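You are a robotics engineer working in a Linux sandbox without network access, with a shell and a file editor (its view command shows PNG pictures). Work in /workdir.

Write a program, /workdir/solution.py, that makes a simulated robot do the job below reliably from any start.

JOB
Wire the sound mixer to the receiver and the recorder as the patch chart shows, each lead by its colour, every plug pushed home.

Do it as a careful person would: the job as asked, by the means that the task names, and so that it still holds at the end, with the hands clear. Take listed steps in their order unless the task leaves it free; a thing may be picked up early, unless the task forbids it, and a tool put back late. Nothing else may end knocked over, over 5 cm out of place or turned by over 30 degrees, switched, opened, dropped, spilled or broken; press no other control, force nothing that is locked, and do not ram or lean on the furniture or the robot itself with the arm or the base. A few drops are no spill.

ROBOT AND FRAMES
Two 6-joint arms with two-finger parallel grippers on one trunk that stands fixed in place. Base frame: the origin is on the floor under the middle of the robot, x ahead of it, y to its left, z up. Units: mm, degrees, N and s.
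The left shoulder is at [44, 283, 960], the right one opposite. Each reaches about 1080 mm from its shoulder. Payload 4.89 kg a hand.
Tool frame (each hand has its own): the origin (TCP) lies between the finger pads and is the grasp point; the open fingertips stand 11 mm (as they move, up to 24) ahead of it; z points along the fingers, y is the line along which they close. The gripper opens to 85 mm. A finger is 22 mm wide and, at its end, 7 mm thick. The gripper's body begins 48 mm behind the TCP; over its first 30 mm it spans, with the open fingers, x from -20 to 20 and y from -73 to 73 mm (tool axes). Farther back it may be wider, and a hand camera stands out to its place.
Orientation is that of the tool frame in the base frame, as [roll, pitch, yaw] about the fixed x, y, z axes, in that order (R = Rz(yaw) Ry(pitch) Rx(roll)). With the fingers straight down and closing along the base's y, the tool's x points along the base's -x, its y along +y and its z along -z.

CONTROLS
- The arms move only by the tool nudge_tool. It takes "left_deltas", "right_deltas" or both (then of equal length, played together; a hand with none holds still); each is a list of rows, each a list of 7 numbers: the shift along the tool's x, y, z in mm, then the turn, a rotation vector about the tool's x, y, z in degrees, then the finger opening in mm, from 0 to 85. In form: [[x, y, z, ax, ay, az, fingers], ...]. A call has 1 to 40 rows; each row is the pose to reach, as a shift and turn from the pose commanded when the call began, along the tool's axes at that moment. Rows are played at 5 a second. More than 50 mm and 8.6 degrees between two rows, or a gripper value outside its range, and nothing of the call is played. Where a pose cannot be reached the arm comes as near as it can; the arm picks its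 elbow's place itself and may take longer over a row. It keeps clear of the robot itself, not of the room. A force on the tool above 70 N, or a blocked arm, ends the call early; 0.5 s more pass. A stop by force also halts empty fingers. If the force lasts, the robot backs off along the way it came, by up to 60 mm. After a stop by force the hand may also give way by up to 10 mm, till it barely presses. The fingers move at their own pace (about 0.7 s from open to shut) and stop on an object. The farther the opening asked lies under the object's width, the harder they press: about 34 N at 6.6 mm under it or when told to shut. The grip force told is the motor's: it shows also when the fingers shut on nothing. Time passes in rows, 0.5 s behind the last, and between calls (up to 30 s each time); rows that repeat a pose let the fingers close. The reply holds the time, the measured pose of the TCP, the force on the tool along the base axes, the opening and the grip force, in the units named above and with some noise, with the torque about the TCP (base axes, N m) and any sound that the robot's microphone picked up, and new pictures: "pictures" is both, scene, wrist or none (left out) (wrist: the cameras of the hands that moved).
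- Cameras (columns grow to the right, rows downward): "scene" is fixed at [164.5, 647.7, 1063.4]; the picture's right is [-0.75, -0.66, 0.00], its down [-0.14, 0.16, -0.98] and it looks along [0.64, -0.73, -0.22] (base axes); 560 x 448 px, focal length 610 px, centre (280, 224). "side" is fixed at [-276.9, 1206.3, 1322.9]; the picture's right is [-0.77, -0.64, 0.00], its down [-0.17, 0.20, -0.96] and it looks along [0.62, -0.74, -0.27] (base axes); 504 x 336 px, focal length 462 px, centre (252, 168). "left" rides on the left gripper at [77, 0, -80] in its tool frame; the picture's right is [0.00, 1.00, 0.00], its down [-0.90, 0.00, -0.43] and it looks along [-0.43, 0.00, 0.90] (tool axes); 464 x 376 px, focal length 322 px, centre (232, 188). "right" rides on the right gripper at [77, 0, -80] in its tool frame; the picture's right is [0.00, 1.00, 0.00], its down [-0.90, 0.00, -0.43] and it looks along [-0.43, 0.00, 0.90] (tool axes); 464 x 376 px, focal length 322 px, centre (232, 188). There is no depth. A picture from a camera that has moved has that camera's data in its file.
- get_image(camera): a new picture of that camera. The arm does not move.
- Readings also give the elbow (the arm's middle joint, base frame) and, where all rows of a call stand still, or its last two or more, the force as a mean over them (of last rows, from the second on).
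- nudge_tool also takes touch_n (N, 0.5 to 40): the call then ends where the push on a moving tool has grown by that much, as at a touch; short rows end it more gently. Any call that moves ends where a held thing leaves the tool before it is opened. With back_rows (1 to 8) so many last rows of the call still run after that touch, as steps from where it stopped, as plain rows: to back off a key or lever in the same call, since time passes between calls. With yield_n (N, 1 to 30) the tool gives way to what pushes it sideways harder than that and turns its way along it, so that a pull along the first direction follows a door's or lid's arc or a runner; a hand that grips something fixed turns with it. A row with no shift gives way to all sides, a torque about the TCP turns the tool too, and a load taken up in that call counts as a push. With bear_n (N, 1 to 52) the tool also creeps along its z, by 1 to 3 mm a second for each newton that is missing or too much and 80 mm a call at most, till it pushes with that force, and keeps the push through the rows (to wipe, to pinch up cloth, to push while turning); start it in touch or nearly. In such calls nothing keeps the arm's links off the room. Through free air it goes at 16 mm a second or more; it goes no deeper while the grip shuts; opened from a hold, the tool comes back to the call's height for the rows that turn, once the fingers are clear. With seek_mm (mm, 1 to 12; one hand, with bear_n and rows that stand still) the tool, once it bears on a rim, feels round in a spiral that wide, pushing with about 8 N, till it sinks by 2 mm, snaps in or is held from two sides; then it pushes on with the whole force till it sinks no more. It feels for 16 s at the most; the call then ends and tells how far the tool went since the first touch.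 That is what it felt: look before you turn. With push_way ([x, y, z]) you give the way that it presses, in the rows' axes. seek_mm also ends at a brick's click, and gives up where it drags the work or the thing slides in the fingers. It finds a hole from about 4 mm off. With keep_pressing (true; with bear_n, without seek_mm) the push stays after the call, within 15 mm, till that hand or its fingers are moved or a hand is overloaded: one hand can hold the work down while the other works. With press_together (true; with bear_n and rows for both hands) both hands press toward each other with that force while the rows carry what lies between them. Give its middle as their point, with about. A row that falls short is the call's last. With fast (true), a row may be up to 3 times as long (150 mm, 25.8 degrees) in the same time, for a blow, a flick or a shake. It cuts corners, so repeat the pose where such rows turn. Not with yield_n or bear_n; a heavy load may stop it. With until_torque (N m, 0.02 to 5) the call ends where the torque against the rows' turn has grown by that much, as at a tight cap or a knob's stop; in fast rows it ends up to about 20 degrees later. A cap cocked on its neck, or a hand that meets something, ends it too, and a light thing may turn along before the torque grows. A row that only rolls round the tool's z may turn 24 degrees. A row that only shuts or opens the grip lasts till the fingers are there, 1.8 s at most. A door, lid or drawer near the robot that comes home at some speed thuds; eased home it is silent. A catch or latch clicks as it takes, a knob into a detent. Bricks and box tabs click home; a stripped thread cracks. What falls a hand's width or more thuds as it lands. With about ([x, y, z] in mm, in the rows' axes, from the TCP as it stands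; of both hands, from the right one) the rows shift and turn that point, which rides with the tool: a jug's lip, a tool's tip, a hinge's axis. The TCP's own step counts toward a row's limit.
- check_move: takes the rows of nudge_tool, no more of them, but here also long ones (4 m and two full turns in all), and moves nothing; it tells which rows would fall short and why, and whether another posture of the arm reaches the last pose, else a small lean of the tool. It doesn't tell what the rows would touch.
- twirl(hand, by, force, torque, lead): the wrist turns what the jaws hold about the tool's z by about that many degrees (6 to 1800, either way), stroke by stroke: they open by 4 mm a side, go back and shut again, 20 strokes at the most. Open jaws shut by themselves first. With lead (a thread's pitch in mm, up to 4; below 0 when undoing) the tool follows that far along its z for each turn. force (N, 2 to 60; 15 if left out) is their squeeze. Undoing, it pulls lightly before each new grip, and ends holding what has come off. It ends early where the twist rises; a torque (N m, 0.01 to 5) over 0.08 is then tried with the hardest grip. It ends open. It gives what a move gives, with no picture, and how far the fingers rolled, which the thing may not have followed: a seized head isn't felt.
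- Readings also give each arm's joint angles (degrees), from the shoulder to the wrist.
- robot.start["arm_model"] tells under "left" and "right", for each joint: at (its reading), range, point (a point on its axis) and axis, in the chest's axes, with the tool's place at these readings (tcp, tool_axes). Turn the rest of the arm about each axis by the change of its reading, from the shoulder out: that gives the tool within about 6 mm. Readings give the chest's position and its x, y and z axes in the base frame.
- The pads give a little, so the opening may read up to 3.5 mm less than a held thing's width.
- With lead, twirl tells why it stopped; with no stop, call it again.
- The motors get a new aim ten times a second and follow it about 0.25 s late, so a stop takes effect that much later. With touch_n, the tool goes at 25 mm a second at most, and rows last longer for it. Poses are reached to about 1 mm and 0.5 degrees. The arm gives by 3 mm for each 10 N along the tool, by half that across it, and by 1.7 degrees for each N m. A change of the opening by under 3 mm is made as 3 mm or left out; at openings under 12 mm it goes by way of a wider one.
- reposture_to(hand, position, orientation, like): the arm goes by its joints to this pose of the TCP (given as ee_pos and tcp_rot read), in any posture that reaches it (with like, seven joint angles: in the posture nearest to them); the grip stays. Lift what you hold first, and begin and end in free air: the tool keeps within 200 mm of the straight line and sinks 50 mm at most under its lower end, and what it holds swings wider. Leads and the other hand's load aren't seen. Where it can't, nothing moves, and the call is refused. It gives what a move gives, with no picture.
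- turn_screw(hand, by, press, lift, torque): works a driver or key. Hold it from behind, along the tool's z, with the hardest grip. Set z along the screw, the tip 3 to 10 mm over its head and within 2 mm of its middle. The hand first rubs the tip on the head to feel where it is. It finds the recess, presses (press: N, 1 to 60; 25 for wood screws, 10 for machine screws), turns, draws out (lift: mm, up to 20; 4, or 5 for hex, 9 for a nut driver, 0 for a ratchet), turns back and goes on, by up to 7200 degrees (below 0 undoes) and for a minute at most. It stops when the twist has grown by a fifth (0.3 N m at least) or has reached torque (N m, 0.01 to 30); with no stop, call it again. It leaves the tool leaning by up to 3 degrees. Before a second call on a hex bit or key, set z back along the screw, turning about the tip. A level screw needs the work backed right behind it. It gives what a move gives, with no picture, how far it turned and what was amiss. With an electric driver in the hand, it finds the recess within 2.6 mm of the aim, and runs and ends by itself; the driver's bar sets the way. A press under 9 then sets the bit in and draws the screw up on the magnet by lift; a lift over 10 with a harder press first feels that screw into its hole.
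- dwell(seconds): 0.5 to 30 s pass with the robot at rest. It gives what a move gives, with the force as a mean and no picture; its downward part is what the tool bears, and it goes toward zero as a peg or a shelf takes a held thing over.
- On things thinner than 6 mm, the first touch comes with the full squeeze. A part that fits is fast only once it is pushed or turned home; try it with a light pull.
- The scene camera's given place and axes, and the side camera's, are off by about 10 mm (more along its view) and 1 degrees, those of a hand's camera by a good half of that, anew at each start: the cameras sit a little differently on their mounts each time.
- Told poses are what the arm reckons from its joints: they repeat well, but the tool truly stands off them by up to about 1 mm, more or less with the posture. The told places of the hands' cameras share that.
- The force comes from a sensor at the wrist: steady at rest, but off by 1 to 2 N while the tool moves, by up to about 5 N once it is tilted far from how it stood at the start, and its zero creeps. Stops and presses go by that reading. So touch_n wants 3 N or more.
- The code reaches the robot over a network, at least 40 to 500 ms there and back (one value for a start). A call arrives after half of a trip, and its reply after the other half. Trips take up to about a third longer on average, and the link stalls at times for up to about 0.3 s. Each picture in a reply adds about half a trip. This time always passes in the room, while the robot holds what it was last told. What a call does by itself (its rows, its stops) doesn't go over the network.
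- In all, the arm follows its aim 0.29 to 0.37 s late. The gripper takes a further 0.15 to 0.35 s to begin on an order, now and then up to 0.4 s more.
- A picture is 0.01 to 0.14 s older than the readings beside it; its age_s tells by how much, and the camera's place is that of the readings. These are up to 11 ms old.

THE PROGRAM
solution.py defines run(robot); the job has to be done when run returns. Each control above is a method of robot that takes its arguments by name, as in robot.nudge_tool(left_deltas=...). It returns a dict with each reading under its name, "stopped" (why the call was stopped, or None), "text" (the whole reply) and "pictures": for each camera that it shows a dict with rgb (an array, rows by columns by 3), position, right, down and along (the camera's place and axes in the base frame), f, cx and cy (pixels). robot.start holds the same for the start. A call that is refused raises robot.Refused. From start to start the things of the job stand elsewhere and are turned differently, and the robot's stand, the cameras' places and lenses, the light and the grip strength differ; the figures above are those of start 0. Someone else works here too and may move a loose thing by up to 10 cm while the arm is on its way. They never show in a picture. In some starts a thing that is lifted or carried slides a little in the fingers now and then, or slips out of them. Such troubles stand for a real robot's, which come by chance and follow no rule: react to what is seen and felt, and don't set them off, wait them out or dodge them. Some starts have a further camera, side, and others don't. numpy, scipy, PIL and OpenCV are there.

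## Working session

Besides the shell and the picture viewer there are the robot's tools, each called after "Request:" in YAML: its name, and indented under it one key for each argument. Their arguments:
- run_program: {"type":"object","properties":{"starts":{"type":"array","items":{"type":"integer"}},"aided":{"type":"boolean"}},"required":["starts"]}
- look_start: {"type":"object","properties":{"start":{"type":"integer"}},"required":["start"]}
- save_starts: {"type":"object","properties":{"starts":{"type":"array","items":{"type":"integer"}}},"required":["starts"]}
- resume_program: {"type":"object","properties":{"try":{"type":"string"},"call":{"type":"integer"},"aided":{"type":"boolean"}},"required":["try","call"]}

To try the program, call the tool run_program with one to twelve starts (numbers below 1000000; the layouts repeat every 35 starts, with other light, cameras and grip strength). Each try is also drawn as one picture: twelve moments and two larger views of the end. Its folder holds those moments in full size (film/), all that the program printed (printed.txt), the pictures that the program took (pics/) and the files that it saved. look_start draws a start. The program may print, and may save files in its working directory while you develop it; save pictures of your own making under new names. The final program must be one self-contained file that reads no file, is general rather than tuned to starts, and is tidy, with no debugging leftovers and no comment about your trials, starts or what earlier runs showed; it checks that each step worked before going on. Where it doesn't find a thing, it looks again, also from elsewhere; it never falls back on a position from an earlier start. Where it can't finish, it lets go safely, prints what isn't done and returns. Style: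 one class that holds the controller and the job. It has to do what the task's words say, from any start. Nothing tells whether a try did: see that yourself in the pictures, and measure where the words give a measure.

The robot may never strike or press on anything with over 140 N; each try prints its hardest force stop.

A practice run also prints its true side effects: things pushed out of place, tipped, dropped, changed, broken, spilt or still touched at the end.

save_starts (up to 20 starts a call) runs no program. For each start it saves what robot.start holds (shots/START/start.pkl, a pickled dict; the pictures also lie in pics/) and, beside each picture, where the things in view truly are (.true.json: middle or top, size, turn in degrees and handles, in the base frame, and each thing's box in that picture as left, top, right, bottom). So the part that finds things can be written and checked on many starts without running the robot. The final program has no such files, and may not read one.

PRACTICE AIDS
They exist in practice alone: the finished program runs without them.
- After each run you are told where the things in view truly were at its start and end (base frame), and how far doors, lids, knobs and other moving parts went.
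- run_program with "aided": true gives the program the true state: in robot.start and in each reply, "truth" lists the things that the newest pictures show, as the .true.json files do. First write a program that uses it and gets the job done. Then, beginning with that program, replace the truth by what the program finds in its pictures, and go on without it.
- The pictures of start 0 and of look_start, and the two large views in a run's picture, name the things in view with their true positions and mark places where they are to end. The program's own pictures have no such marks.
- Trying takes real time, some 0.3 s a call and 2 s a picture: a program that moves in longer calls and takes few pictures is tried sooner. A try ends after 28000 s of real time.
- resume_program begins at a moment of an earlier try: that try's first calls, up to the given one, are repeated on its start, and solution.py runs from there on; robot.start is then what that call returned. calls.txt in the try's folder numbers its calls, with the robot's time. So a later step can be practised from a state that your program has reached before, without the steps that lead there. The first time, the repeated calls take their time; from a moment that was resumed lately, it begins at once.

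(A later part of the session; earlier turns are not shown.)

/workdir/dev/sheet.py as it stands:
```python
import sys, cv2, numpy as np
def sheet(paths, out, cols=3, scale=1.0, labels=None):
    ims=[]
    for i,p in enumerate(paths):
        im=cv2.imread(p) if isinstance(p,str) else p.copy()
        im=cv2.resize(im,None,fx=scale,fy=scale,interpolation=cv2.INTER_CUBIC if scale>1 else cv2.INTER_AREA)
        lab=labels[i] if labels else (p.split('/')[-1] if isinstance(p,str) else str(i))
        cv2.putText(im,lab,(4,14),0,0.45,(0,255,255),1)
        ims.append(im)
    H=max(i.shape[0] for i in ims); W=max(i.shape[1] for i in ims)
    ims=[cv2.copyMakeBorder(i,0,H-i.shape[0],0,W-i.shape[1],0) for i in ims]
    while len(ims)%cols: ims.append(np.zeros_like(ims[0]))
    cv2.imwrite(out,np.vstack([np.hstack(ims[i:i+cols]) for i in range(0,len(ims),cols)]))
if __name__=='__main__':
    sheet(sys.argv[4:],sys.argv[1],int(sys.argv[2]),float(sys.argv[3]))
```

```bash
cd /workdir; cat dev/p4_ctl.py | sed -n 420,810p
```

```text
            self.loose.pop(socket, None)
        self.loose.update(self.assign(seen))

    def assign(self, plugs):
        """{socket: plug}: of a lead's two loose plugs, the one farther left goes to the socket farther left."""
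        left = heading(self.bench_yaw + 90.0)
        found = {}
        for colour, sockets in CHART.items():
            free = sorted((s for s in sockets if s not in self.filled), key=lambda s: self.mouth(s)[:3] @ left)
            ends = sorted([plug for plug in plugs if plug.colour == colour][:len(free)],
                          key=lambda plug: plug.place[:3] @ left)
            if len(ends) == len(free):
                found.update(zip(free, ends))
            elif ends:
                last = [s for s in free if s in self.loose and np.linalg.norm(self.loose[s].place[:2] - ends[0].place[:2]) < 130]
                found[last[0] if last else free[int(heading(ends[0].place[3]) @ left > 0)]] = ends[0]
        return found

    # ------------------------------------------------------------------------ picking up

    def grip_pose(self, place, roll, tilt, height=0.3, along=-1.0):
        """The pose at which the shut fingers hold a plug, their lowest corner so high over what it lies on."""
        axes = tool_axes((place[3], roll, tilt))
        corner = 11 * abs(axes[2, 0]) + (BARREL_RADIUS + 7.5) * abs(axes[2, 1])
        bite = (BARREL_RADIUS - height - corner) / -axes[2, 2]
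        point = place[:3] + along * heading(place[3])
        return np.r_[point + (bite - FINGERTIP) * axes[:, 2], place[3], roll, tilt], bite

    def socket_roll(self, hand, socket, tilt):
        """The least roll with which this hand, so tilted, reaches a socket; None if there is none."""
        mouth = self.mouth(socket)
        for roll in (0, 8, -8, 16, -16, 24, -24, 30, -30):
            axes = tool_axes((mouth[3], roll, tilt))
            pose = np.r_[mouth[:3] - 16 * heading(mouth[3]) - 20 * axes[:, 2], mouth[3], roll, tilt]
            farther = pose + np.r_[18 * heading(mouth[3]) + 15 * UP, 0, 0, 0]
            if self.spare_reach(hand, farther) > 0 and self.clearance(pose, 16, socket) > 0:
                return roll
        return None

    def plan_grip(self, place, socket):
        """The best hand, roll and tilt to take a lying plug with, and whether that grip can put it in."""
        best = None
        for hand in self.hands:
            for tilt in (0, 10, 20, 30, 40):
                socket_roll = self.socket_roll(hand, socket, tilt)
                for roll in (0, 5, -5, 10, -10, 14, -14, 17, -17, 20, -20):
                    pose, bite = self.grip_pose(place, roll, tilt)
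                    depth = bite + 11 * np.tan(np.radians(tilt))
                    spare = min(self.spare_reach(hand, pose), self.spare_reach(hand, pose + np.r_[40 * UP, 0, 0, 0]))
                    if spare < 0 or depth < 1.4:
                        continue
                    room = self.clearance(pose, self.GRIP_OPENING)
                    if room < 1:
                        continue
                    cost = (100 * (socket_roll is None) + 0.3 * abs(socket_roll or 0) + 0.5 * tilt + abs(roll)
                            + 0.02 * tilt * abs(roll) + 12 * (1 - ramp(room, 1, 6)) + 6 * (1 - ramp(spare, 0, 150)))
                    if best is None or cost < best.cost:
                        best = SimpleNamespace(hand=hand, roll=roll, tilt=tilt, cost=cost, direct=socket_roll is not None)
        return best

    def close_up(self, socket, hand):
        """Looks straight down on the plug for this socket. It gives the plug, the view and its maps."""
        plug = self.loose[socket]
        for distance in (175, 280):
            _, view = self.look(plug.place[:3], distance, (plug.place[3], 0, -12), [hand], aim=14)
            if view is None:
                continue
            plugs, layers = self.spot_plugs(hand, view, [plug.colour])
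            plugs = [other for other in plugs if np.linalg.norm(other.place[:2] - plug.place[:2]) < 120]
            if plugs:
                return plugs[0], view, layers
        return None, None, None

    def pick(self, socket):
        """Takes the plug for this socket off the table. It gives the hold, or None."""
        grip = self.plan_grip(self.loose[socket].place, socket)
        for _ in range(3):
            if grip is None:
                return None
            hand, before = grip.hand, self.loose[socket].place
            plug, view, layers = self.close_up(socket, hand)
            if plug is None:
                self.survey([socket])
                return None
            self.loose[socket].place = plug.place
            grip = self.plan_grip(plug.place, socket)
            if grip and grip.hand == hand and np.abs(wrap(plug.place - before)).max() < 30:
                break
        else:
            return None
        place, way = plug.place, heading(plug.place[3])
        entries = np.array([0.0, -12, -20, -28, 14, 24, 32])
        crossing = clutter(view, layers, place, entries, 8.5, 11)
        under = clutter(view, layers, place, entries, 11, 19)
        self.note('pick', socket, place, grip, crossing.round(), under.round())
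        entry = 0.0
        if crossing[0] + under[0] > 25:
            entry = entries[np.argmin(crossing + under + 15 * (entries != 0) + 10 * (entries > 0))]
        pose, _ = self.grip_pose(place, grip.roll, grip.tilt)
        fingers = tool_axes(pose[3:])[:, 2]
        down = pose + np.r_[entry * way, 0, 0, 0]
        if self.clearance(down, self.GRIP_OPENING) < 1:
            down = pose
        if not self.travel(hand, down - np.r_[75 * fingers, 0, 0, 0], self.GRIP_OPENING):
            return None
        if self.move(hand, down - np.r_[9 * fingers, 0, 0, 0], touch_n=5):
            self.move(hand, down + np.r_[3 * fingers, 0, 0, 0], step=1.5, touch_n=3.5)
        landed = self.pose(hand)
        rise = landed[2] - pose[2]
        self.note('landed', rise)
        self.move(hand, pose + np.r_[max(rise + 0.5 - 4.0 * abs(np.sin(np.radians(grip.roll))), -1) * UP, 0, 0, 0], step=10)
        hold = self.close_on(hand, place)
        if hold is None:
            self.release(hand)
            return None
        hold.direct = grip.direct
        self.shift(hand, -25 * fingers - 8 * way)
        self.shift(hand, -30 * fingers - 8 * way + 20 * UP)
        return hold

    def close_on(self, hand, place):
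        """Shuts the fingers on a plug at this place. It gives the hold if the plug sits well in them."""
        self.set_fingers(hand, 0.0)
        view, pose = self.view(hand), self.pose(hand)
        middle = (place[:3] - pose[:3]) @ tool_axes(pose[3:]) * [1, 0, 1]
        hold = SimpleNamespace(hand=hand, middle=middle, roll=pose[4], tilt=pose[5], taken_at=place)
        slide = boot_slide(view, *self.held_axis(hold), 9)
        self.note('closed', slide, hold)
        if slide is None or not self.holding(hand):
            return None
        hold.middle = middle + slide * heading(pose[3]) @ tool_axes(pose[3:])
        return hold

    def held_axis(self, hold):
        """The held plug's middle and the way it points."""
        pose = self.pose(hold.hand)
        axes = tool_axes(pose[3:])
        return pose[:3] + axes @ hold.middle, axes @ tool_axes((0, 0, hold.tilt))[0]

    def holding(self, hand):
        return 12.0 < self.state[hand + '_grip_width'] < 15.5

    def check_hold(self, hold, view):
        """True if the plug still sits in the fingers as it did when they shut."""
        slide = boot_slide(view, *self.held_axis(hold), 6)
        self.note('hold', slide)
        return self.holding(hold.hand) and slide is not None and abs(slide) < 1.5

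    def reach_toward(self, grip, place, target):
        """The place nearest to the target, on the way to it, at which this grip can lay a plug down."""
        for share in np.arange(1.0, 0.0, -0.05):
            spot = place + share * np.r_[target[:3] - place[:3], wrap(target[3] - place[3])]
            pose, _ = self.grip_pose(np.r_[spot[:2], target[2], spot[3]], grip.roll, grip.tilt)
            if (min(self.spare_reach(grip.hand, pose + np.r_[lift * UP, 0, 0, 0]) for lift in (0, 60)) > 15
                    and self.clearance(pose, self.GRIP_OPENING) > 1):
                return np.r_[spot[:2], target[2], spot[3]]
        return place

    def lay_down(self, hold, place):
        """Lays what the hand holds down at this place and lets go. False if the plug was lost on the way."""
        hand = hold.hand
        if self.state[hand + '_grip_width'] > 2:
            pose = self.holding_pose(hold, place[:3], place[3], hold.roll)
            fingers = tool_axes(pose[3:])[:, 2]
            if self.move(hand, pose - np.r_[60 * fingers, 0, 0, 0]):
                self.move(hand, pose - np.r_[15 * fingers, 0, 0, 0], touch_n=8)
                self.move(hand, pose + np.r_[1 * UP, 0, 0, 0], step=3, touch_n=6)
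        kept = self.holding(hand)
        self.release(hand)
        return kept

    def release(self, hand):
        """Opens the fingers and draws them back."""
        self.set_fingers(hand, self.GRIP_OPENING)
        pose = self.pose(hand)
        self.shift(hand, -35 * tool_axes(pose[3:])[:, 2] - 3 * heading(pose[3]))

    # ------------------------------------------------------------------------ plugging in

    def holding_pose(self, hold, point, yaw, roll, extra_tilt=0.0):
        """The pose that brings the held plug's middle to a point, level and pointing at this yaw."""
        angles = (yaw, roll, hold.tilt + extra_tilt)
        return np.r_[point - tool_axes(angles) @ hold.middle, angles]

    def insert(self, hold, socket):
        """Carries the held plug to its socket and pushes it in. False if it is still in the hand, or lost."""
        hand, name = hold.hand, socket[0]
        mouth = self.mouth(socket, hand)
        roll = self.socket_roll(hand, socket, hold.tilt) or 0
        stand_off = mouth[:3] - 85 * heading(mouth[3]) + 85 * UP
        self.move(hand, self.holding_pose(hold, stand_off, mouth[3], roll / 2, max(0.0, 40 - hold.tilt)))
        view = self.view(hand)
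        if not (self.check_hold(hold, view) and self.follow_box(name, hand, view)):
            return False
        mouth = self.mouth(socket, hand)
        way = heading(mouth[3])

        def at(depth, lift=0.0, aside=0.0):
            tip = mouth[:3] + depth * way + lift * UP + aside * heading(mouth[3] + 90.0)
            return self.holding_pose(hold, tip - PIN_END * way, mouth[3], roll)

        self.move(hand, at(-25, 25))
        self.move(hand, at(-14), touch_n=8)
        for lift, aside in ((0, 0), (2.2, 0), (-2.2, 0), (0, 2.2), (0, -2.2), (4.4, 0), (-4.4, 0)):
            self.move(hand, at(-7, lift, aside))
            free_force = self.state[hand + '_wrist_force'] @ way
            if not self.check_hold(hold, self.view(hand)):
                break
            self.move(hand, at(13, lift, aside), step=2, touch_n=15)
            self.note('entered', (self.pose(hand) - at(0))[:3] @ way)
            if (self.pose(hand) - at(0))[:3] @ way < 5:
                continue
            if not self.push_home(hand, way):
                self.shift(hand, -6 * way, step=1.5)
                self.note('pull', self.state[hand + '_wrist_force'] @ way - free_force)
                if self.state[hand + '_wrist_force'] @ way - free_force < 1.5:
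                    break
            self.filled.add(socket)
            self.loose.pop(socket, None)
            self.release(hand)
            return True
        self.move(hand, at(-30), step=10)
        self.move(hand, at(-40, 40))
        return False

    def push_home(self, hand, way):
        """Pushes the held plug straight on, harder where it sticks. True if it snapped home."""
        for force in (27, 40):
            start = self.pose(hand)
            self.shift(hand, 50 * way, step=2, touch_n=force)
            self.note('pushed', 'snap' in self.state['text'], (self.pose(hand) - start)[:3] @ way)
            if 'snap' in self.state['text']:
                return True
        return False

    def inspect(self, name):
        """{socket: how far its plug stands out of it, None if no plug is seen there} for a box's filled sockets."""
        gaps = dict.fromkeys(socket for socket in self.filled if socket[0] == name)
        for distance, roll, tilt in ((250, 0, 28), (230, 15, 22), (230, -15, 22), (280, 0, 40)):
            unseen = [socket for socket, gap in gaps.items() if gap is None]
            if not unseen:
                break
            middle = np.mean([self.mouth(socket)[:3] for socket in unseen], axis=0)
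            hand, view = self.look(middle, distance, (self.boxes[name][2], roll, tilt), aim=18)
            if view is None or not self.follow_box(name, hand, view):
                continue
            for socket in unseen:
                mouth = self.mouth(socket, hand)
                slide = boot_slide(view, mouth[:3] - (BARREL_END + 12) * heading(mouth[3]), heading(mouth[3]), 18)
                gaps[socket] = None if slide is None else 12 - slide
        self.note('gaps', gaps)
        return gaps

    def reseat(self, socket, gap):
        """Grips a plug that stands out of its socket by this much and pushes it home."""
        choices = [(hand, roll, tilt) for tilt in (0, 10, 20, 30, 40) for hand in self.calibrated
                   for roll in [self.socket_roll(hand, socket, tilt)] if roll is not None]
        hand, roll, tilt = min(choices, key=lambda choice: abs(choice[1]) + choice[2])
        mouth = self.mouth(socket, hand)
        place = mouth - np.r_[(BARREL_END + gap) * heading(mouth[3]), 0]
        angles = (mouth[3], roll, tilt)
        fingers = tool_axes(angles)[:, 2]
        pose = np.r_[place[:3] - 2 * heading(mouth[3]) - 18 * fingers, angles]
        if self.travel(hand, pose - np.r_[45 * fingers, 0, 0, 0], self.GRIP_OPENING):
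            if self.move(hand, pose, step=5, touch_n=6) and self.close_on(hand, place):
                self.push_home(hand, heading(mouth[3]))
            self.release(hand)

    # ------------------------------------------------------------------------ the job

    def left_of(self, socket):
        return self.on_bench(self.mouth(socket))[1]

    def side_of(self, socket):
        """1 if this socket's lead runs to the left of the mixer, -1 if to the right."""
        return np.sign(self.left_of(CHART[self.colour_of[socket]][1]))

    def resting_place(self, socket, ahead, left):
        """A place on the table for this socket's plug, pointing away from the lead's other end."""
        points_left = self.side_of(socket) * (-1 if socket[0] == 'mixer' else 1)
        return np.r_[self.bench_point(ahead, left, BARREL_RADIUS), self.bench_yaw + 90.0 * points_left]

    def comb(self):
        """Draws each lead lengthwise to its own side, so that no cord has to be carried across another."""
        for side in (-1, 1):
            leads = [ends for ends in CHART.values() if self.side_of(ends[0]) == side
                     and ends[1] in self.loose and not self.filled & set(ends)]
            leads.sort(key=lambda ends: -self.on_bench(self.loose[ends[1]].place)[0])
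            for (inner, outer), ahead in zip(leads, np.linspace(-70, -150, len(leads))):
                target = self.resting_place(outer, ahead, self.left_of(inner) / 2 + side * (CORD_LENGTH + 70))
                for _ in range(3):
                    if outer not in self.loose or self.draw(inner, outer, target):
                        break

    def draw(self, inner, outer, target):
        """Pulls a lead by its outer plug toward the target, where that gains enough. False if the pull failed."""
        place = self.loose[outer].place
        grip = self.plan_grip(place, outer)
        if grip is None or np.ptp(self.on_bench(np.array([self.reach_toward(grip, place, target), place]))[:, 1]) < 60:
            return True
        hold = self.pick(outer)
        if hold is None:
            return False
        spot = self.reach_toward(hold, hold.taken_at, target)
        if not self.lay_down(hold, spot):
            return False
        self.loose[outer].place = spot
        if inner in self.loose:
            trailing = self.loose[inner].place
            trailing[:3] = spot[:3] + (CORD_LENGTH - 2 * BOOT_END) * unit(trailing[:3] - spot[:3])
        return True

    def wiring_order(self):
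        """The sockets in an order in which no cord comes to lie on a plug that still waits."""
        middle = (self.left_of(('mixer', 'IN 3')) + self.left_of(('mixer', 'OUT L'))) / 2
        straying = {self.side_of(socket) for socket, plug in self.loose.items()
                    if self.side_of(socket) * (self.on_bench(plug.place)[1] - middle) < -40}

        def rank(socket):
            side, inner = self.side_of(socket), socket[0] == 'mixer'
            stage = int(inner) if side in straying else 3 - inner
            return stage, side, (-side if inner else side) * self.left_of(socket)

        return sorted(self.colour_of, key=rank)

    def connect(self, socket):
        """Takes the plug for this socket and puts it in, or at least where it can be taken better. True if it is in."""
        hold = self.pick(socket)
        if hold and hold.direct and self.insert(hold, socket):
            return True
        if hold:
            place = hold.taken_at
            if not hold.direct:
                place = self.reach_toward(hold, place, self.resting_place(socket, -110, self.left_of(socket)))
            self.lay_down(hold, place)
            self.loose[socket].place = place
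        return False

    def wire(self, order):
        """Fills those of these sockets that are empty, putting off the troublesome ones."""
        while missing := [socket for socket in order if socket not in self.filled and self.failures[socket] < 6]:
            socket = min(missing, key=lambda socket: self.failures[socket] // 2)
            if socket not in self.loose:
                self.survey([socket])
            if socket not in self.loose:
                self.failures[socket] += 3
            elif not self.connect(socket):
                self.failures[socket] += 1

    def verify(self):
        """Looks at every plug put in and pushes home those that stand out. It gives the sockets found right."""
        right = set()
        for name in self.boxes:
            for socket, gap in self.inspect(name).items():
                if gap is None:
                    self.filled.remove(socket)
                elif gap > 3.5:
                    self.reseat(socket, gap)
                else:
                    right.add(socket)
        return right

    def run(self):
        done = set()
        try:
            self.find_boxes()
            self.learn_labels()
            self.survey(list(self.colour_of))
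            self.wire([socket for socket, plug in self.loose.items() if plug.place[2] > self.table_z() + BOX_HEIGHT])
            self.comb()
            order = self.wiring_order()
            for _ in range(3):
                self.wire(order)
                done = self.verify()
                if len(done) == len(self.colour_of):
                    break
        except LookupError as trouble:
            print(f'Stopped: {trouble}.')
        for hand in HANDS:
            self.park(hand)
        for (name, label), colour in self.colour_of.items():
            if (name, label) not in done:
                print(f'Not done: the {colour} plug is not known to be home in {label} of the {name}.')


def run(robot):
    Patcher(robot).run()
```

```bash
cd /workdir; cat dev/p3_plugs.py dev/devwrap.py dev/build.sh dev/lg.py dev/pv.py
```

```text
# ---------------------------------------------------------------------------- plugs

def plug_pattern():
    """Named sets of points on and round a plug's outline: [along, across, bulge].

    Seen aslant, a round end bulges along the axis; the third number tells how far and which way.
    The points alternate between the plug's two sides.
    """
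    def strip(along, across, bulge=0.0):
        return [(s, side * t, bulge) for s in along for t in across for side in (-1, 1)]

    barrel, pin = np.arange(-10.0, 13.0, 3.0), np.arange(24.0, 42.0, 2.5)
    return {name: np.array(points) for name, points in {
        'barrel': strip(barrel, (2.0,)) + strip((-12.0,), (1.0, 3.0)),
        'barrel_rim': strip(barrel, (5.5,)),
        'beside_barrel': strip(barrel, (8.0,)),
        'barrel_front': strip((13.8,), (1.0, 2.0, 3.0, 4.0), 6.0),
        'past_barrel': strip((16.2,), (1.0, 2.0, 3.0, 4.0), 6.0),
        'boot': strip((-23.8, -22.5, -21.0), (0.5, 1.5)) + strip((-19.0, -17.0), (1.0, 2.5), -2.0),
        'beside_boot': strip((-24.0, -22.0, -20.0), (5.0,), -3.0),
        'past_boot': strip((-26.3, -28.0), (0.4, 1.0), -2.0),
        'behind': strip((-32.0, -36.0, -40.0), (4.5,)),
        'pin_rim': strip(pin, (2.2,)),
        'beside_pin': strip(pin, (4.5,)),
        'tip': strip((43.7,), (0.4, 1.2), 1.0),
        'past_tip': strip((46.5,), (0.4, 1.2), 1.0),
    }.items()}


PLUG_PARTS = plug_pattern()
PLUG_POINTS = np.vstack(list(PLUG_PARTS.values()))
PLUG_SPLITS = np.cumsum([len(points) for points in PLUG_PARTS.values()])[:-1]


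def plug_layers(view, scale):
    """The maps that plugs and cords are told by, for a picture with that many pixels to the mm."""
    def disc(radius):
        return cv2.getStructuringElement(cv2.MORPH_ELLIPSE, (2 * int(np.clip(radius * scale, 2, 30)) + 1,) * 2)

    layers = colour_maps(view)
    value = cv2.GaussianBlur(view.rgb.max(2).astype(np.float32), (0, 0), 0.6) + 4.0
    around = cv2.morphologyEx(value, cv2.MORPH_CLOSE, disc(9))
    coloured = np.max(list(layers.values()), axis=0)
    pale = (1 - coloured) * ramp(value / np.percentile(value, 80), 0.3, 0.5)
    layers.update(white=ramp(value / around, 0.5, 0.85) * pale, coloured=coloured, light=np.log(value),
                  black=ramp(value / around, 0.6, 0.25) * (1 - coloured),
                  white_cord=ramp(value / cv2.morphologyEx(value, cv2.MORPH_OPEN, disc(4)), 1.04, 1.14) * pale,
                  chroma=np.log(np.ptp(cv2.GaussianBlur(view.rgb, (0, 0), 0.6), axis=2) + 10.0))
    return {name: layer.astype(np.float32) for name, layer in layers.items()}


def plug_cues(view, layers, colour, middles, ways):
    """How well each part of plugs with these middles and axes shows in the picture (about 0 to 1)."""
    rays = unit(middles - view.eye)
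    across = unit(np.cross(ways, rays))
    slant = np.abs(np.sum(ways * rays, -1))
    slant = np.minimum(slant / np.sqrt(1 - slant ** 2), 1.5)
    along = PLUG_POINTS[:, 0] + PLUG_POINTS[:, 2] * slant[:, None]
    points = middles[:, None] + along[..., None] * ways[:, None] + PLUG_POINTS[:, 1, None] * across[:, None]
    seen = {name: dict(zip(PLUG_PARTS, np.split(sample(view, layers[name], points), PLUG_SPLITS, axis=1)))
            for name in (colour, 'light', 'chroma', 'coloured')}

    def step(layer, high, low, full):
        return np.tanh((seen[layer][high] - seen[layer][low]) / full)

    def both_sides(values):
        return np.sqrt(np.maximum(values.reshape(len(values), -1, 2).mean(1), 0.03).prod(1))

    def over_boot(part):
        return np.tanh((seen['light'][part] - seen['light']['boot'].mean(1, keepdims=True)) / 0.9)

    rim = step('light', 'beside_pin', 'pin_rim', 0.3)
    cues = SimpleNamespace(
        barrel=seen[colour]['barrel'].mean(1),
        boot=both_sides(over_boot('beside_boot')),
        tail=over_boot('past_boot').mean(1),
        pin=np.maximum(both_sides(rim), both_sides(-rim)) * (1 - seen['coloured']['pin_rim'].mean(1)) ** 0.5,
        tip=np.abs(step('light', 'past_tip', 'tip', 0.3).mean(1)))
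    if colour == 'white':
        cues.sides = both_sides(np.abs(step('light', 'barrel_rim', 'beside_barrel', 0.12)))
        cues.front = step('light', 'barrel_front', 'past_barrel', 0.25).mean(1)
        cues.barrel = cues.barrel * (1 - seen['coloured']['past_boot'].mean(1))
    else:
        cues.sides = both_sides(step('chroma', 'barrel_rim', 'beside_barrel', 0.7))
        cues.front = step('chroma', 'barrel_front', 'past_barrel', 0.7).mean(1)
    return cues


def lying_match(view, layers, colour, middles, ways):
    """How well whole plugs with these middles and axes fit the picture (about 0 to 1)."""
    cues = plug_cues(view, layers, colour, middles, ways)
    boot = np.maximum(0.6 * cues.boot + 0.4 * cues.tail, 0.0)
    pin = 0.75 * cues.pin + 0.25 * cues.tip
    outline = np.maximum(0.65 * cues.sides + 0.35 * cues.front, 0.0)
    if colour == 'white':
        return cues.barrel * (boot * pin) ** 0.4 * outline ** 0.2
    return (0.5 + 0.5 * cues.barrel) * (0.55 * outline + 0.25 * boot + 0.2 * pin)


def find_plugs(view, z, colours, where):
    """Plugs of these colours with their axes level at z, among the points that where() allows."""
    scale = view.f / np.linalg.norm(on_level(view, view.centre, z) - view.eye)
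    layers = plug_layers(view, scale)
    turns = np.arange(0.0, 360.0, 10.0)
    found = []
    for colour in colours:
        def match(places):
            return lying_match(view, layers, colour, places[:, :3], heading(places[:, 3]))

        if colour == 'white':
            marks, offset = cv2.GaussianBlur(layers['black'], (0, 0), 2 * scale), 20.0
        else:
            strength = layers[colour] * np.exp(layers['chroma'])
            marks, offset = cv2.GaussianBlur(strength, (0, 0), 5 * scale) / 60.0, 0.0
        seeds = on_level(view, peaks(marks, 2 * int(5 * scale) + 1, 0.3), z)
        for seed in seeds[where(seeds)][:40]:
            places = np.vstack([np.c_[seed + (offset + slide) * heading(turns), turns] for slide in (-5, 0, 5)])
            scores = match(places)
            first = places[scores.argmax()]
            others = np.abs(wrap(places[:, 3] - first[3])) > 25
            for start in (first, places[others][scores[others].argmax()], first + [0, 0, 0, 180]) if scores.max() > 0.2 else []:
                place, quality = climb(match, start, (1.6, 1.6, 0, 4))
                ends = place[:3] + np.outer([BOOT_END, PIN_END], heading(place[3]))
                if quality > 0.35 and in_picture(view, ends).all():
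                    found.append(SimpleNamespace(colour=colour, place=place, quality=quality, boot=ends[0]))
    plugs = []
    for plug in sorted(found, key=lambda plug: (plug.colour == 'white', -plug.quality)):
        if all(np.linalg.norm(plug.boot - other.boot) > 9 and np.linalg.norm(plug.place[:2] - other.place[:2])
               > (18 if plug.colour == other.colour else 9) for other in plugs):
            plugs.append(plug)
    return sorted(plugs, key=lambda plug: -plug.quality), layers


def clutter(view, layers, place, along, near, far):
    """For each spot along a plug's axis, how much cord or plug lies near to far from the axis, under a finger."""
    things = np.max([layers['coloured'], layers['white_cord']], axis=0)
    way, side = heading(place[3]), heading(place[3] + 90.0)
    s, t = np.mgrid[-13:13.1:1.0, near:far + 0.1:1.0].reshape(2, -1)
    patch = np.vstack([s[:, None] * way + t[:, None] * side, s[:, None] * way - t[:, None] * side])
    middles = place[:3] + np.outer(along, way) - 2 * UP
    return sample(view, things, middles[:, None] + patch).sum(1)


def boot_slide(view, middle, way, reach):
    """How far along its axis a plug lies ahead of where it is thought to be, by its black boot; None if unseen."""
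    along = np.arange(-29.0, -11.9, 0.25)
    radius = np.interp(along, [-25.1, -25, -15, -12], [2.3, 2.7, 4.5, BARREL_RADIUS])
    pattern = ramp(np.abs(along + 20.6), 4.3, 5.3)
    across = unit(np.cross(way, view.eye - middle))
    slides, asides = np.mgrid[-reach:reach + 0.1:0.2, -2:2.1:1.0].reshape(2, -1)
    ridge = middle + along[:, None] * way + radius[:, None] * np.cross(across, way)
    light = sample(view, np.log(view.rgb.max(2) + np.float32(4)),
                   ridge + (slides[:, None] * way + asides[:, None] * across)[:, None])
    scores = correlation(100 * light, pattern)
    best = scores.argmax()
    contrast = light[best, pattern == 1].mean() - light[best, pattern == 0].mean()
    return float(slides[best]) if scores[best] > 0.72 and contrast > 0.25 and abs(slides[best]) < reach - 0.3 else None


import pickle as _pk, traceback as _tb, time as _time
np.set_printoptions(precision=1, suppress=True, linewidth=250, floatmode='maxprec')
class Dev(Patcher):
    def __init__(self, robot):
        self.f = open('log.txt', 'w'); self.pics = []; self.calls = 0; self.t0 = _time.time()
        super().__init__(robot)
    def note(self, *w):
        print('#', *w, file=self.f, flush=True)
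    def play(self, hand, rows, **o):
        r = super().play(hand, rows, **o); self.calls += 1
        import inspect
        who = '<'.join(f.function for f in inspect.stack(0)[1:5] if f.function not in ('move', 'play', 'picture', 'shift', 'fly', 'run'))
        extra = [l[:110] for l in r['text'].split('\n') if not l.startswith(('left_', 'right_', 'time', 'chest', 'left joints', 'right joints', 'stopped in', 'stops so far', 'picture')) and l.strip()]
        st = r['stopped'] and ('TOUCH' if 'as much as was asked' in r['stopped'] else 'STOP ' + r['stopped'][:150])
        tag = ''
        if o.get('pictures'):
            p = dict(r['pictures'][hand]); p['position'] = self.pose(hand)[:3] + tool_axes(self.pose(hand)[3:]) @ self.camera_at[hand]; p['png'] = cv2.imencode('.png', p.pop('rgb'))[1]
            self.pics.append(dict(call=self.calls, who=who, hand=hand, pic=p, pose=self.pose(hand), width=r[hand + '_grip_width'], truth=r.get('truth'),
                                  mount=self.mount[hand].copy(), boxes={k: v.copy() for k, v in self.boxes.items()}, filled=set(self.filled), table=self.table_z(hand), hold=getattr(self, 'dev_hold', None)))
            tag = f'PIC{len(self.pics) - 1}'
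        print(self.calls, r['time'], hand[0], who, self.pose(hand), 'F', np.array(r[hand + '_wrist_force']), 'w', r[hand + '_grip_width'], st or '', tag, extra or '', file=self.f, flush=True)
        return r
    def held_axis(self, hold):
        self.pics[-1]['hold'] = dict(vars(hold))
        return super().held_axis(hold)
def run(robot):
    d = Dev(robot)
    try:
        d.run()
    except Exception:
        _tb.print_exc(file=d.f); print(_tb.format_exc()[-400:])
    finally:
        d.note('END filled', len(d.filled), 'failures', {k: v for k, v in d.failures.items() if v}, 'real', round(_time.time() - d.t0))
        _pk.dump(dict(pics=d.pics, labels=d.labels, mount=d.mount), open('pics.pkl', 'wb'))
cd /workdir; cat dev/p1_head.py dev/p2_nuts.py dev/p3_plugs.py dev/p4_ctl.py > dev/sol.py; cat dev/sol.py dev/devwrap.py > solution.py; python3 -m py_compile solution.py
"""lg.py run [from_call to_call]: compact notes, or the full lines for a range of calls"""
import sys,re
L=open(f'/workdir/runs/{sys.argv[1]}/log.txt').read().split('\n')
def short(l):
    l=re.sub(r'np.float64\(([^)]*)\)',r'\1',l); l=re.sub(r'(\.\d)\d{3,}',r'\1',l); l=re.sub(r'namespace|array|hand=|[\'"]','',l); l=re.sub(r' +',' ',l).replace('[ ','[')
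    l=re.sub(r'\. ',' ',l).replace('.]',']').replace('#','')
    return l
if len(sys.argv)>2:
    a,b=int(sys.argv[2]),int(sys.argv[3]); c=0
    for l in L:
        if l[:1].isdigit(): c=int(l.split()[0])
        if a<=c<=b: print(short(l)[:330])
else:
    c=0; pic=''; out=''
    for l in L:
        if l[:1].isdigit():
            c=int(l.split()[0]); m=re.search(r'PIC(\d+)',l)
            if m: pic=m.group(1)
            if 'STOP' in l: out+=f' <STOP@{c}>'
            if 'thud' in l: out+=f' <thud@{c}>'
            continue
        s=short(l).strip(); w=s.split(' ')[0]
        if w in('aim','label','') or not l.startswith('#'): continue
        if w=='spotted':
            out+=f' | see{pic}:'+','.join(f'{m[0][0]}{round(float(m[1]))}/{round(float(m[2]))}/{round(float(m[4]))}({m[5]})' for m in re.findall(r'\((\w+), \[(\S+), (\S+), (\S+), (\S+)\], (\S+)\)',s) if m[0]!='white' or float(m[5])>0.5)
        elif w=='pick':
            m=re.search(r'pick \((.*?)\) \[(.*?)\] \((\w)\w+, roll=(\S+), tilt=(\S+), cost=(\S+),',s)
            out+=f'\n@{c} p{pic} {m[1].split(", ")[1]} [{m[2]}] {m[3]} r{m[4]} t{m[5]} c{m[6]}' if m else '\n'+s
        elif w=='closed': out+=f' closed{pic} '+s.split()[1]
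        elif w=='hold': out+=' h'+s.split()[1]
        elif w=='box': out+=f' box{pic}'+s[s.index('['):]
        elif w in('gaps','calibration','END'): out+=f'\n@{c} p{pic} '+re.sub(r'\(\w+, ([\w ]+)\)',r'\1',s)
        elif w=='END': out+='\n'+s
        elif w=='seek': out+=' seek '+' '.join(s.split()[1:3])
        else: out+=' '+s[:200].replace('True','T').replace('False','F')
    print(out)
"""pv.py run idx,idx,... [cols scale crop] -> dev/o.png"""
import sys, pickle, cv2, numpy as np
sys.path.insert(0,'/workdir/dev')
from sheet import sheet
def load(run):
    d=pickle.load(open(f'/workdir/runs/{run}/pics.pkl','rb'))
    for p in d['pics']:
        p['pic']['rgb']=cv2.imdecode(p['pic']['png'],1)
    return d
if __name__=='__main__':
    d=load(sys.argv[1]); idx=[]
    for t in sys.argv[2].split(','):
        if '-' in t: a,b=t.split('-'); idx+=list(range(int(a),int(b)+1))
        else: idx.append(int(t))
    idx=[i for i in idx if i<len(d['pics'])]
    cols=int(sys.argv[3]) if len(sys.argv)>3 else 3; sc=float(sys.argv[4]) if len(sys.argv)>4 else 1
    crop=[int(v) for v in sys.argv[5].split(',')] if len(sys.argv)>5 else [0,0,464,376]
    sheet([np.ascontiguousarray(d['pics'][i]['pic']['rgb'][crop[1]:crop[3],crop[0]:crop[2],::-1]) for i in idx],'/workdir/dev/o.png',cols,sc,[f"{i} {d['pics'][i]['hand'][0]} {d['pics'][i]['who'][:30]}" for i in idx])
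```

```bash
cd /workdir; python3 dev/lg.py 009_start16; python3 dev/pv.py 009_start16 47,53,55,57,58,59 3 1
```

```text
@22 p9 calibration right 35 [-6 1.1 8.2 -0.5 0.1 -0 779.9 803.2 15.3 2.5 801.2 -215.6 2.1] [0.3 0.4 0.7] | see13:r688/-153/268(0.79),b745/113/96(0.75),g733/-146/256(0.71),w685/171/84(0.63)
@45 p20 calibration left 41 [5.1 2.3 14.8 -0 -0.1 -0 780.3 804.6 15.4 2.5 810.3 260.3 0 ] [0.3 0.4 0.9] | see21:b747/111/96(0.85),y664/315/88(0.83),r711/293/86(0.75),g755/298/90(0.7),w687/169/84(0.66) | see22:b804/-329/276(0.78),r687/-150/268(0.72),w633/-272/264(0.72),g733/-143/256(0.62) | see23: | see24:b804/-326/277(0.74) | see25:b746/112/96(0.81) | see26:b747/110/95(0.87),g755/297/94(0.79) | see27:b804/-329/277(0.88) | see28:b747/112/96(0.89),y665/315/85(0.8),w686/171/83(0.77),r711/293/86(0.77),g755/298/92(0.64) | see29:r688/-153/267(0.78),g733/-146/258(0.7) | see30: | see31:b804/-327/277(0.83) | see32:b746/112/94(0.66),r686/-153/266(0.64),g731/-146/259(0.59),y593/-124/248(0.56),w686/171/80(0.54) | see33:b804/-330/276(0.81)
@81 p33 RIGHT [804.3 -329.5 746.6 276.5] r r0 t0 c0.0 landed -0.8 closed34 0.6 | see35:w634/-273/263(0.72)
@100 p35 LEFT [633.7 -272.8 746.6 263 ] r r0 t0 c0.0 landed -0.8 closed36 -0.1 | see37:g755/298/93(0.87)
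@120 p37 BOOM [755 298 747 93] l r-5 t0 c5.0 landed -0.5 closed38 0.0 | see39:r711/294/88(0.85)
@139 p39 HOST [710.9 293.7 747 87.5] l r0 t0 c0.0 landed -0.5 closed40 0.0 | see41:y664/315/88(0.89)
@158 p41 GUEST [664.4 315.3 747 87.5] l r0 t0 c0.0 landed -0.6 closed42 -0.4 | see43: | see44:b728/153/112(0.6) | see45:b727/154/469(0.73) | see46:b728/153/106(0.88)
@187 p46 OUT R [728 152.9 747 106.5] l r0 t0 c0.0 landed -0.3 closed47 None | see48:w669/-40/446(0.62),w801/70/74(0.52)
@202 p48 OUT L [668.9 -40.3 746.6 446 ] r r0 t0 c0.0 landed -0.7 closed49 0.8 h0.2 box50[803.1 15.2 2.5] 0.91 h-0.1 entered 11.7 pushed T 24.6 | see52:g726/102/266(0.66)
@227 p52 IN 1 [726.2 101.7 747 265.5] l r0 t0 c0.0 landed -0.6 closed53 3.2 h-0.5 box54[805.8 16 2.6] 0.62 hNone | see56:g728/95/288(0.45)
@254 p56 IN 1 [728.5 94.7 747 287.5] l r0 t0 c0.0 landed -0.7 closed57 0.6 hNone | see59:r693/62/270(0.86)
@275 p59 IN 2 [692.7 61.6 747 270.5] l r0 t0 c0.0 landed -0.4 closed60 1.4 h0.8 box61[806 15.8 2.3] 0.82 h0.2 entered 11.7 pushed T 29.5 | see63:y616/36/270(0.93)
@299 p63 IN 3 [615.8 36.5 747 270.5] l r0 t0 c0.0 landed -0.4 closed64 0.4 h0.6 box65[811.4 17.7 0 ] 0.9 h0.2 entered 11.9 pushed T 21.7 | see67: | see68: | see69:w662/-401/274(0.66) | see70:w661/-402/274(0.63)
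@332 p70 LEFT [660.9 -401.7 746.6 273.5] r r0 t0 c0.0 landed -0.7 closed71 -0.4 h1.0 box72[801.2 -215.6 2 ] 0.89 h0.6 entered 11.9 pushed T 31.4 | see74: | see75: | see76: | see77:b790/-234/268(0.77) | see78:g737/523/62(0.77)
@367 p78 BOOM [737.4 522.6 747 62 ] l r0 t0 c0.0 landed -0.8 closed79 0.6 h-0.7 box80[810.1 259.9 0.1] 0.89 h-0.5 entered 11.5 pushed T 23.5 | see82: | see83: | see84:y627/364/86(0.8) | see85:y627/367/86(0.92)
@399 p85 GUEST [626.6 367 747 86 ] l r0 t0 c0.0 landed -0.5 closed86 -0.1 h-0.1 box87[811 260 0.1] 0.9 h-0.3 entered 11.5 pushed T 21.9 | see89: | see90: | see91:r670/411/79(0.77) | see92:r671/414/80(0.89)
@431 p92 HOST [670.7 413.6 747 79.5] l r0 t0 c0.0 landed -0.6 closed93 0.6 h-0.1 box94[811.2 260.1 -0.1] 0.88 h-0.3 entered 11.8 pushed T 21.3 | see96:b710/198/124(0.87) | see97:b711/198/124(0.85)
@459 p97 OUT R [710.7 198.2 747 124 ] l r0 t0 c0.0 landed -0.5 closed98 0.2 h0.2 box99[811.5 17.8 0.3] 0.8 h0.0 entered 11.6 pushed T 21.4 | see101:g748/36/322(0.59) | see102:g748/36/319(0.63)
@488 p102 IN 1 [747.6 35.6 747 319 ] l r5 t0 c9.5 landed 6.6 closed103 6.0 | see104:g767/74/346(0.4) | see105: | see106: | see107: | see108: | see109: | see110: | see111: | see112: | see113: | see114: | see115: | see116: | see117: | see118: | see119:g771/71/345(0.67) | see120:g768/72/344(0.52)
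@546 p120 IN 1 [768.1 72.5 747 344.5] l r5 t0 c9.7 landed 4.4 closed121 -1.0 hNone <STOP@559> | see123: | see124: | see125:g692/90/338(0.38) | see126: | see127: | see128: | see129: | see130: | see131: | see132: | see133:g694/90/338(0.72) box134[800 27.5 0.5] 0.21 box134[785.4 22.9 -6.6] 0.62
@593 p134 gaps {IN 2: 1.5, OUT L: 2.5, OUT R: 3.3, IN 3: 1.7} box135[810.3 262.5 -0.7] 0.95
@595 p135 gaps {GUEST: -0.4, HOST: -0.4, BOOM: -0.8} box136[810.1 -212.5 -0.1] 0.97
@598 p136 gaps {LEFT: -0.2} box137[784.8 22.1 -6.1] 0.65
@600 p137 gaps {IN 2: 1.0, OUT L: 2.1, OUT R: 2.7, IN 3: 1.3} box138[810.2 262.2 -0.6] 0.96
@603 p138 gaps {GUEST: -0.4, HOST: -0.6, BOOM: -0.8} box139[810.3 -212.5 -0.3] 0.98
@606 p139 gaps {LEFT: 0.1} box140[785.1 22.5 -6.1] 0.64
@608 p140 gaps {IN 2: 1.1, OUT L: 2.3, OUT R: 3.0, IN 3: 1.7} box141[810.7 262.4 -0.8] 0.96
@611 p141 gaps {GUEST: -0.2, HOST: 0.0, BOOM: -0.6} box142[810.2 -212.6 -0.5] 0.97
@614 p142 gaps {LEFT: -0.4}
@615 p142 END filled 8 failures {HOST: 1, GUEST: 1, IN 1: 6, LEFT: 1, OUT R: 2, RIGHT: 6} real 924
```

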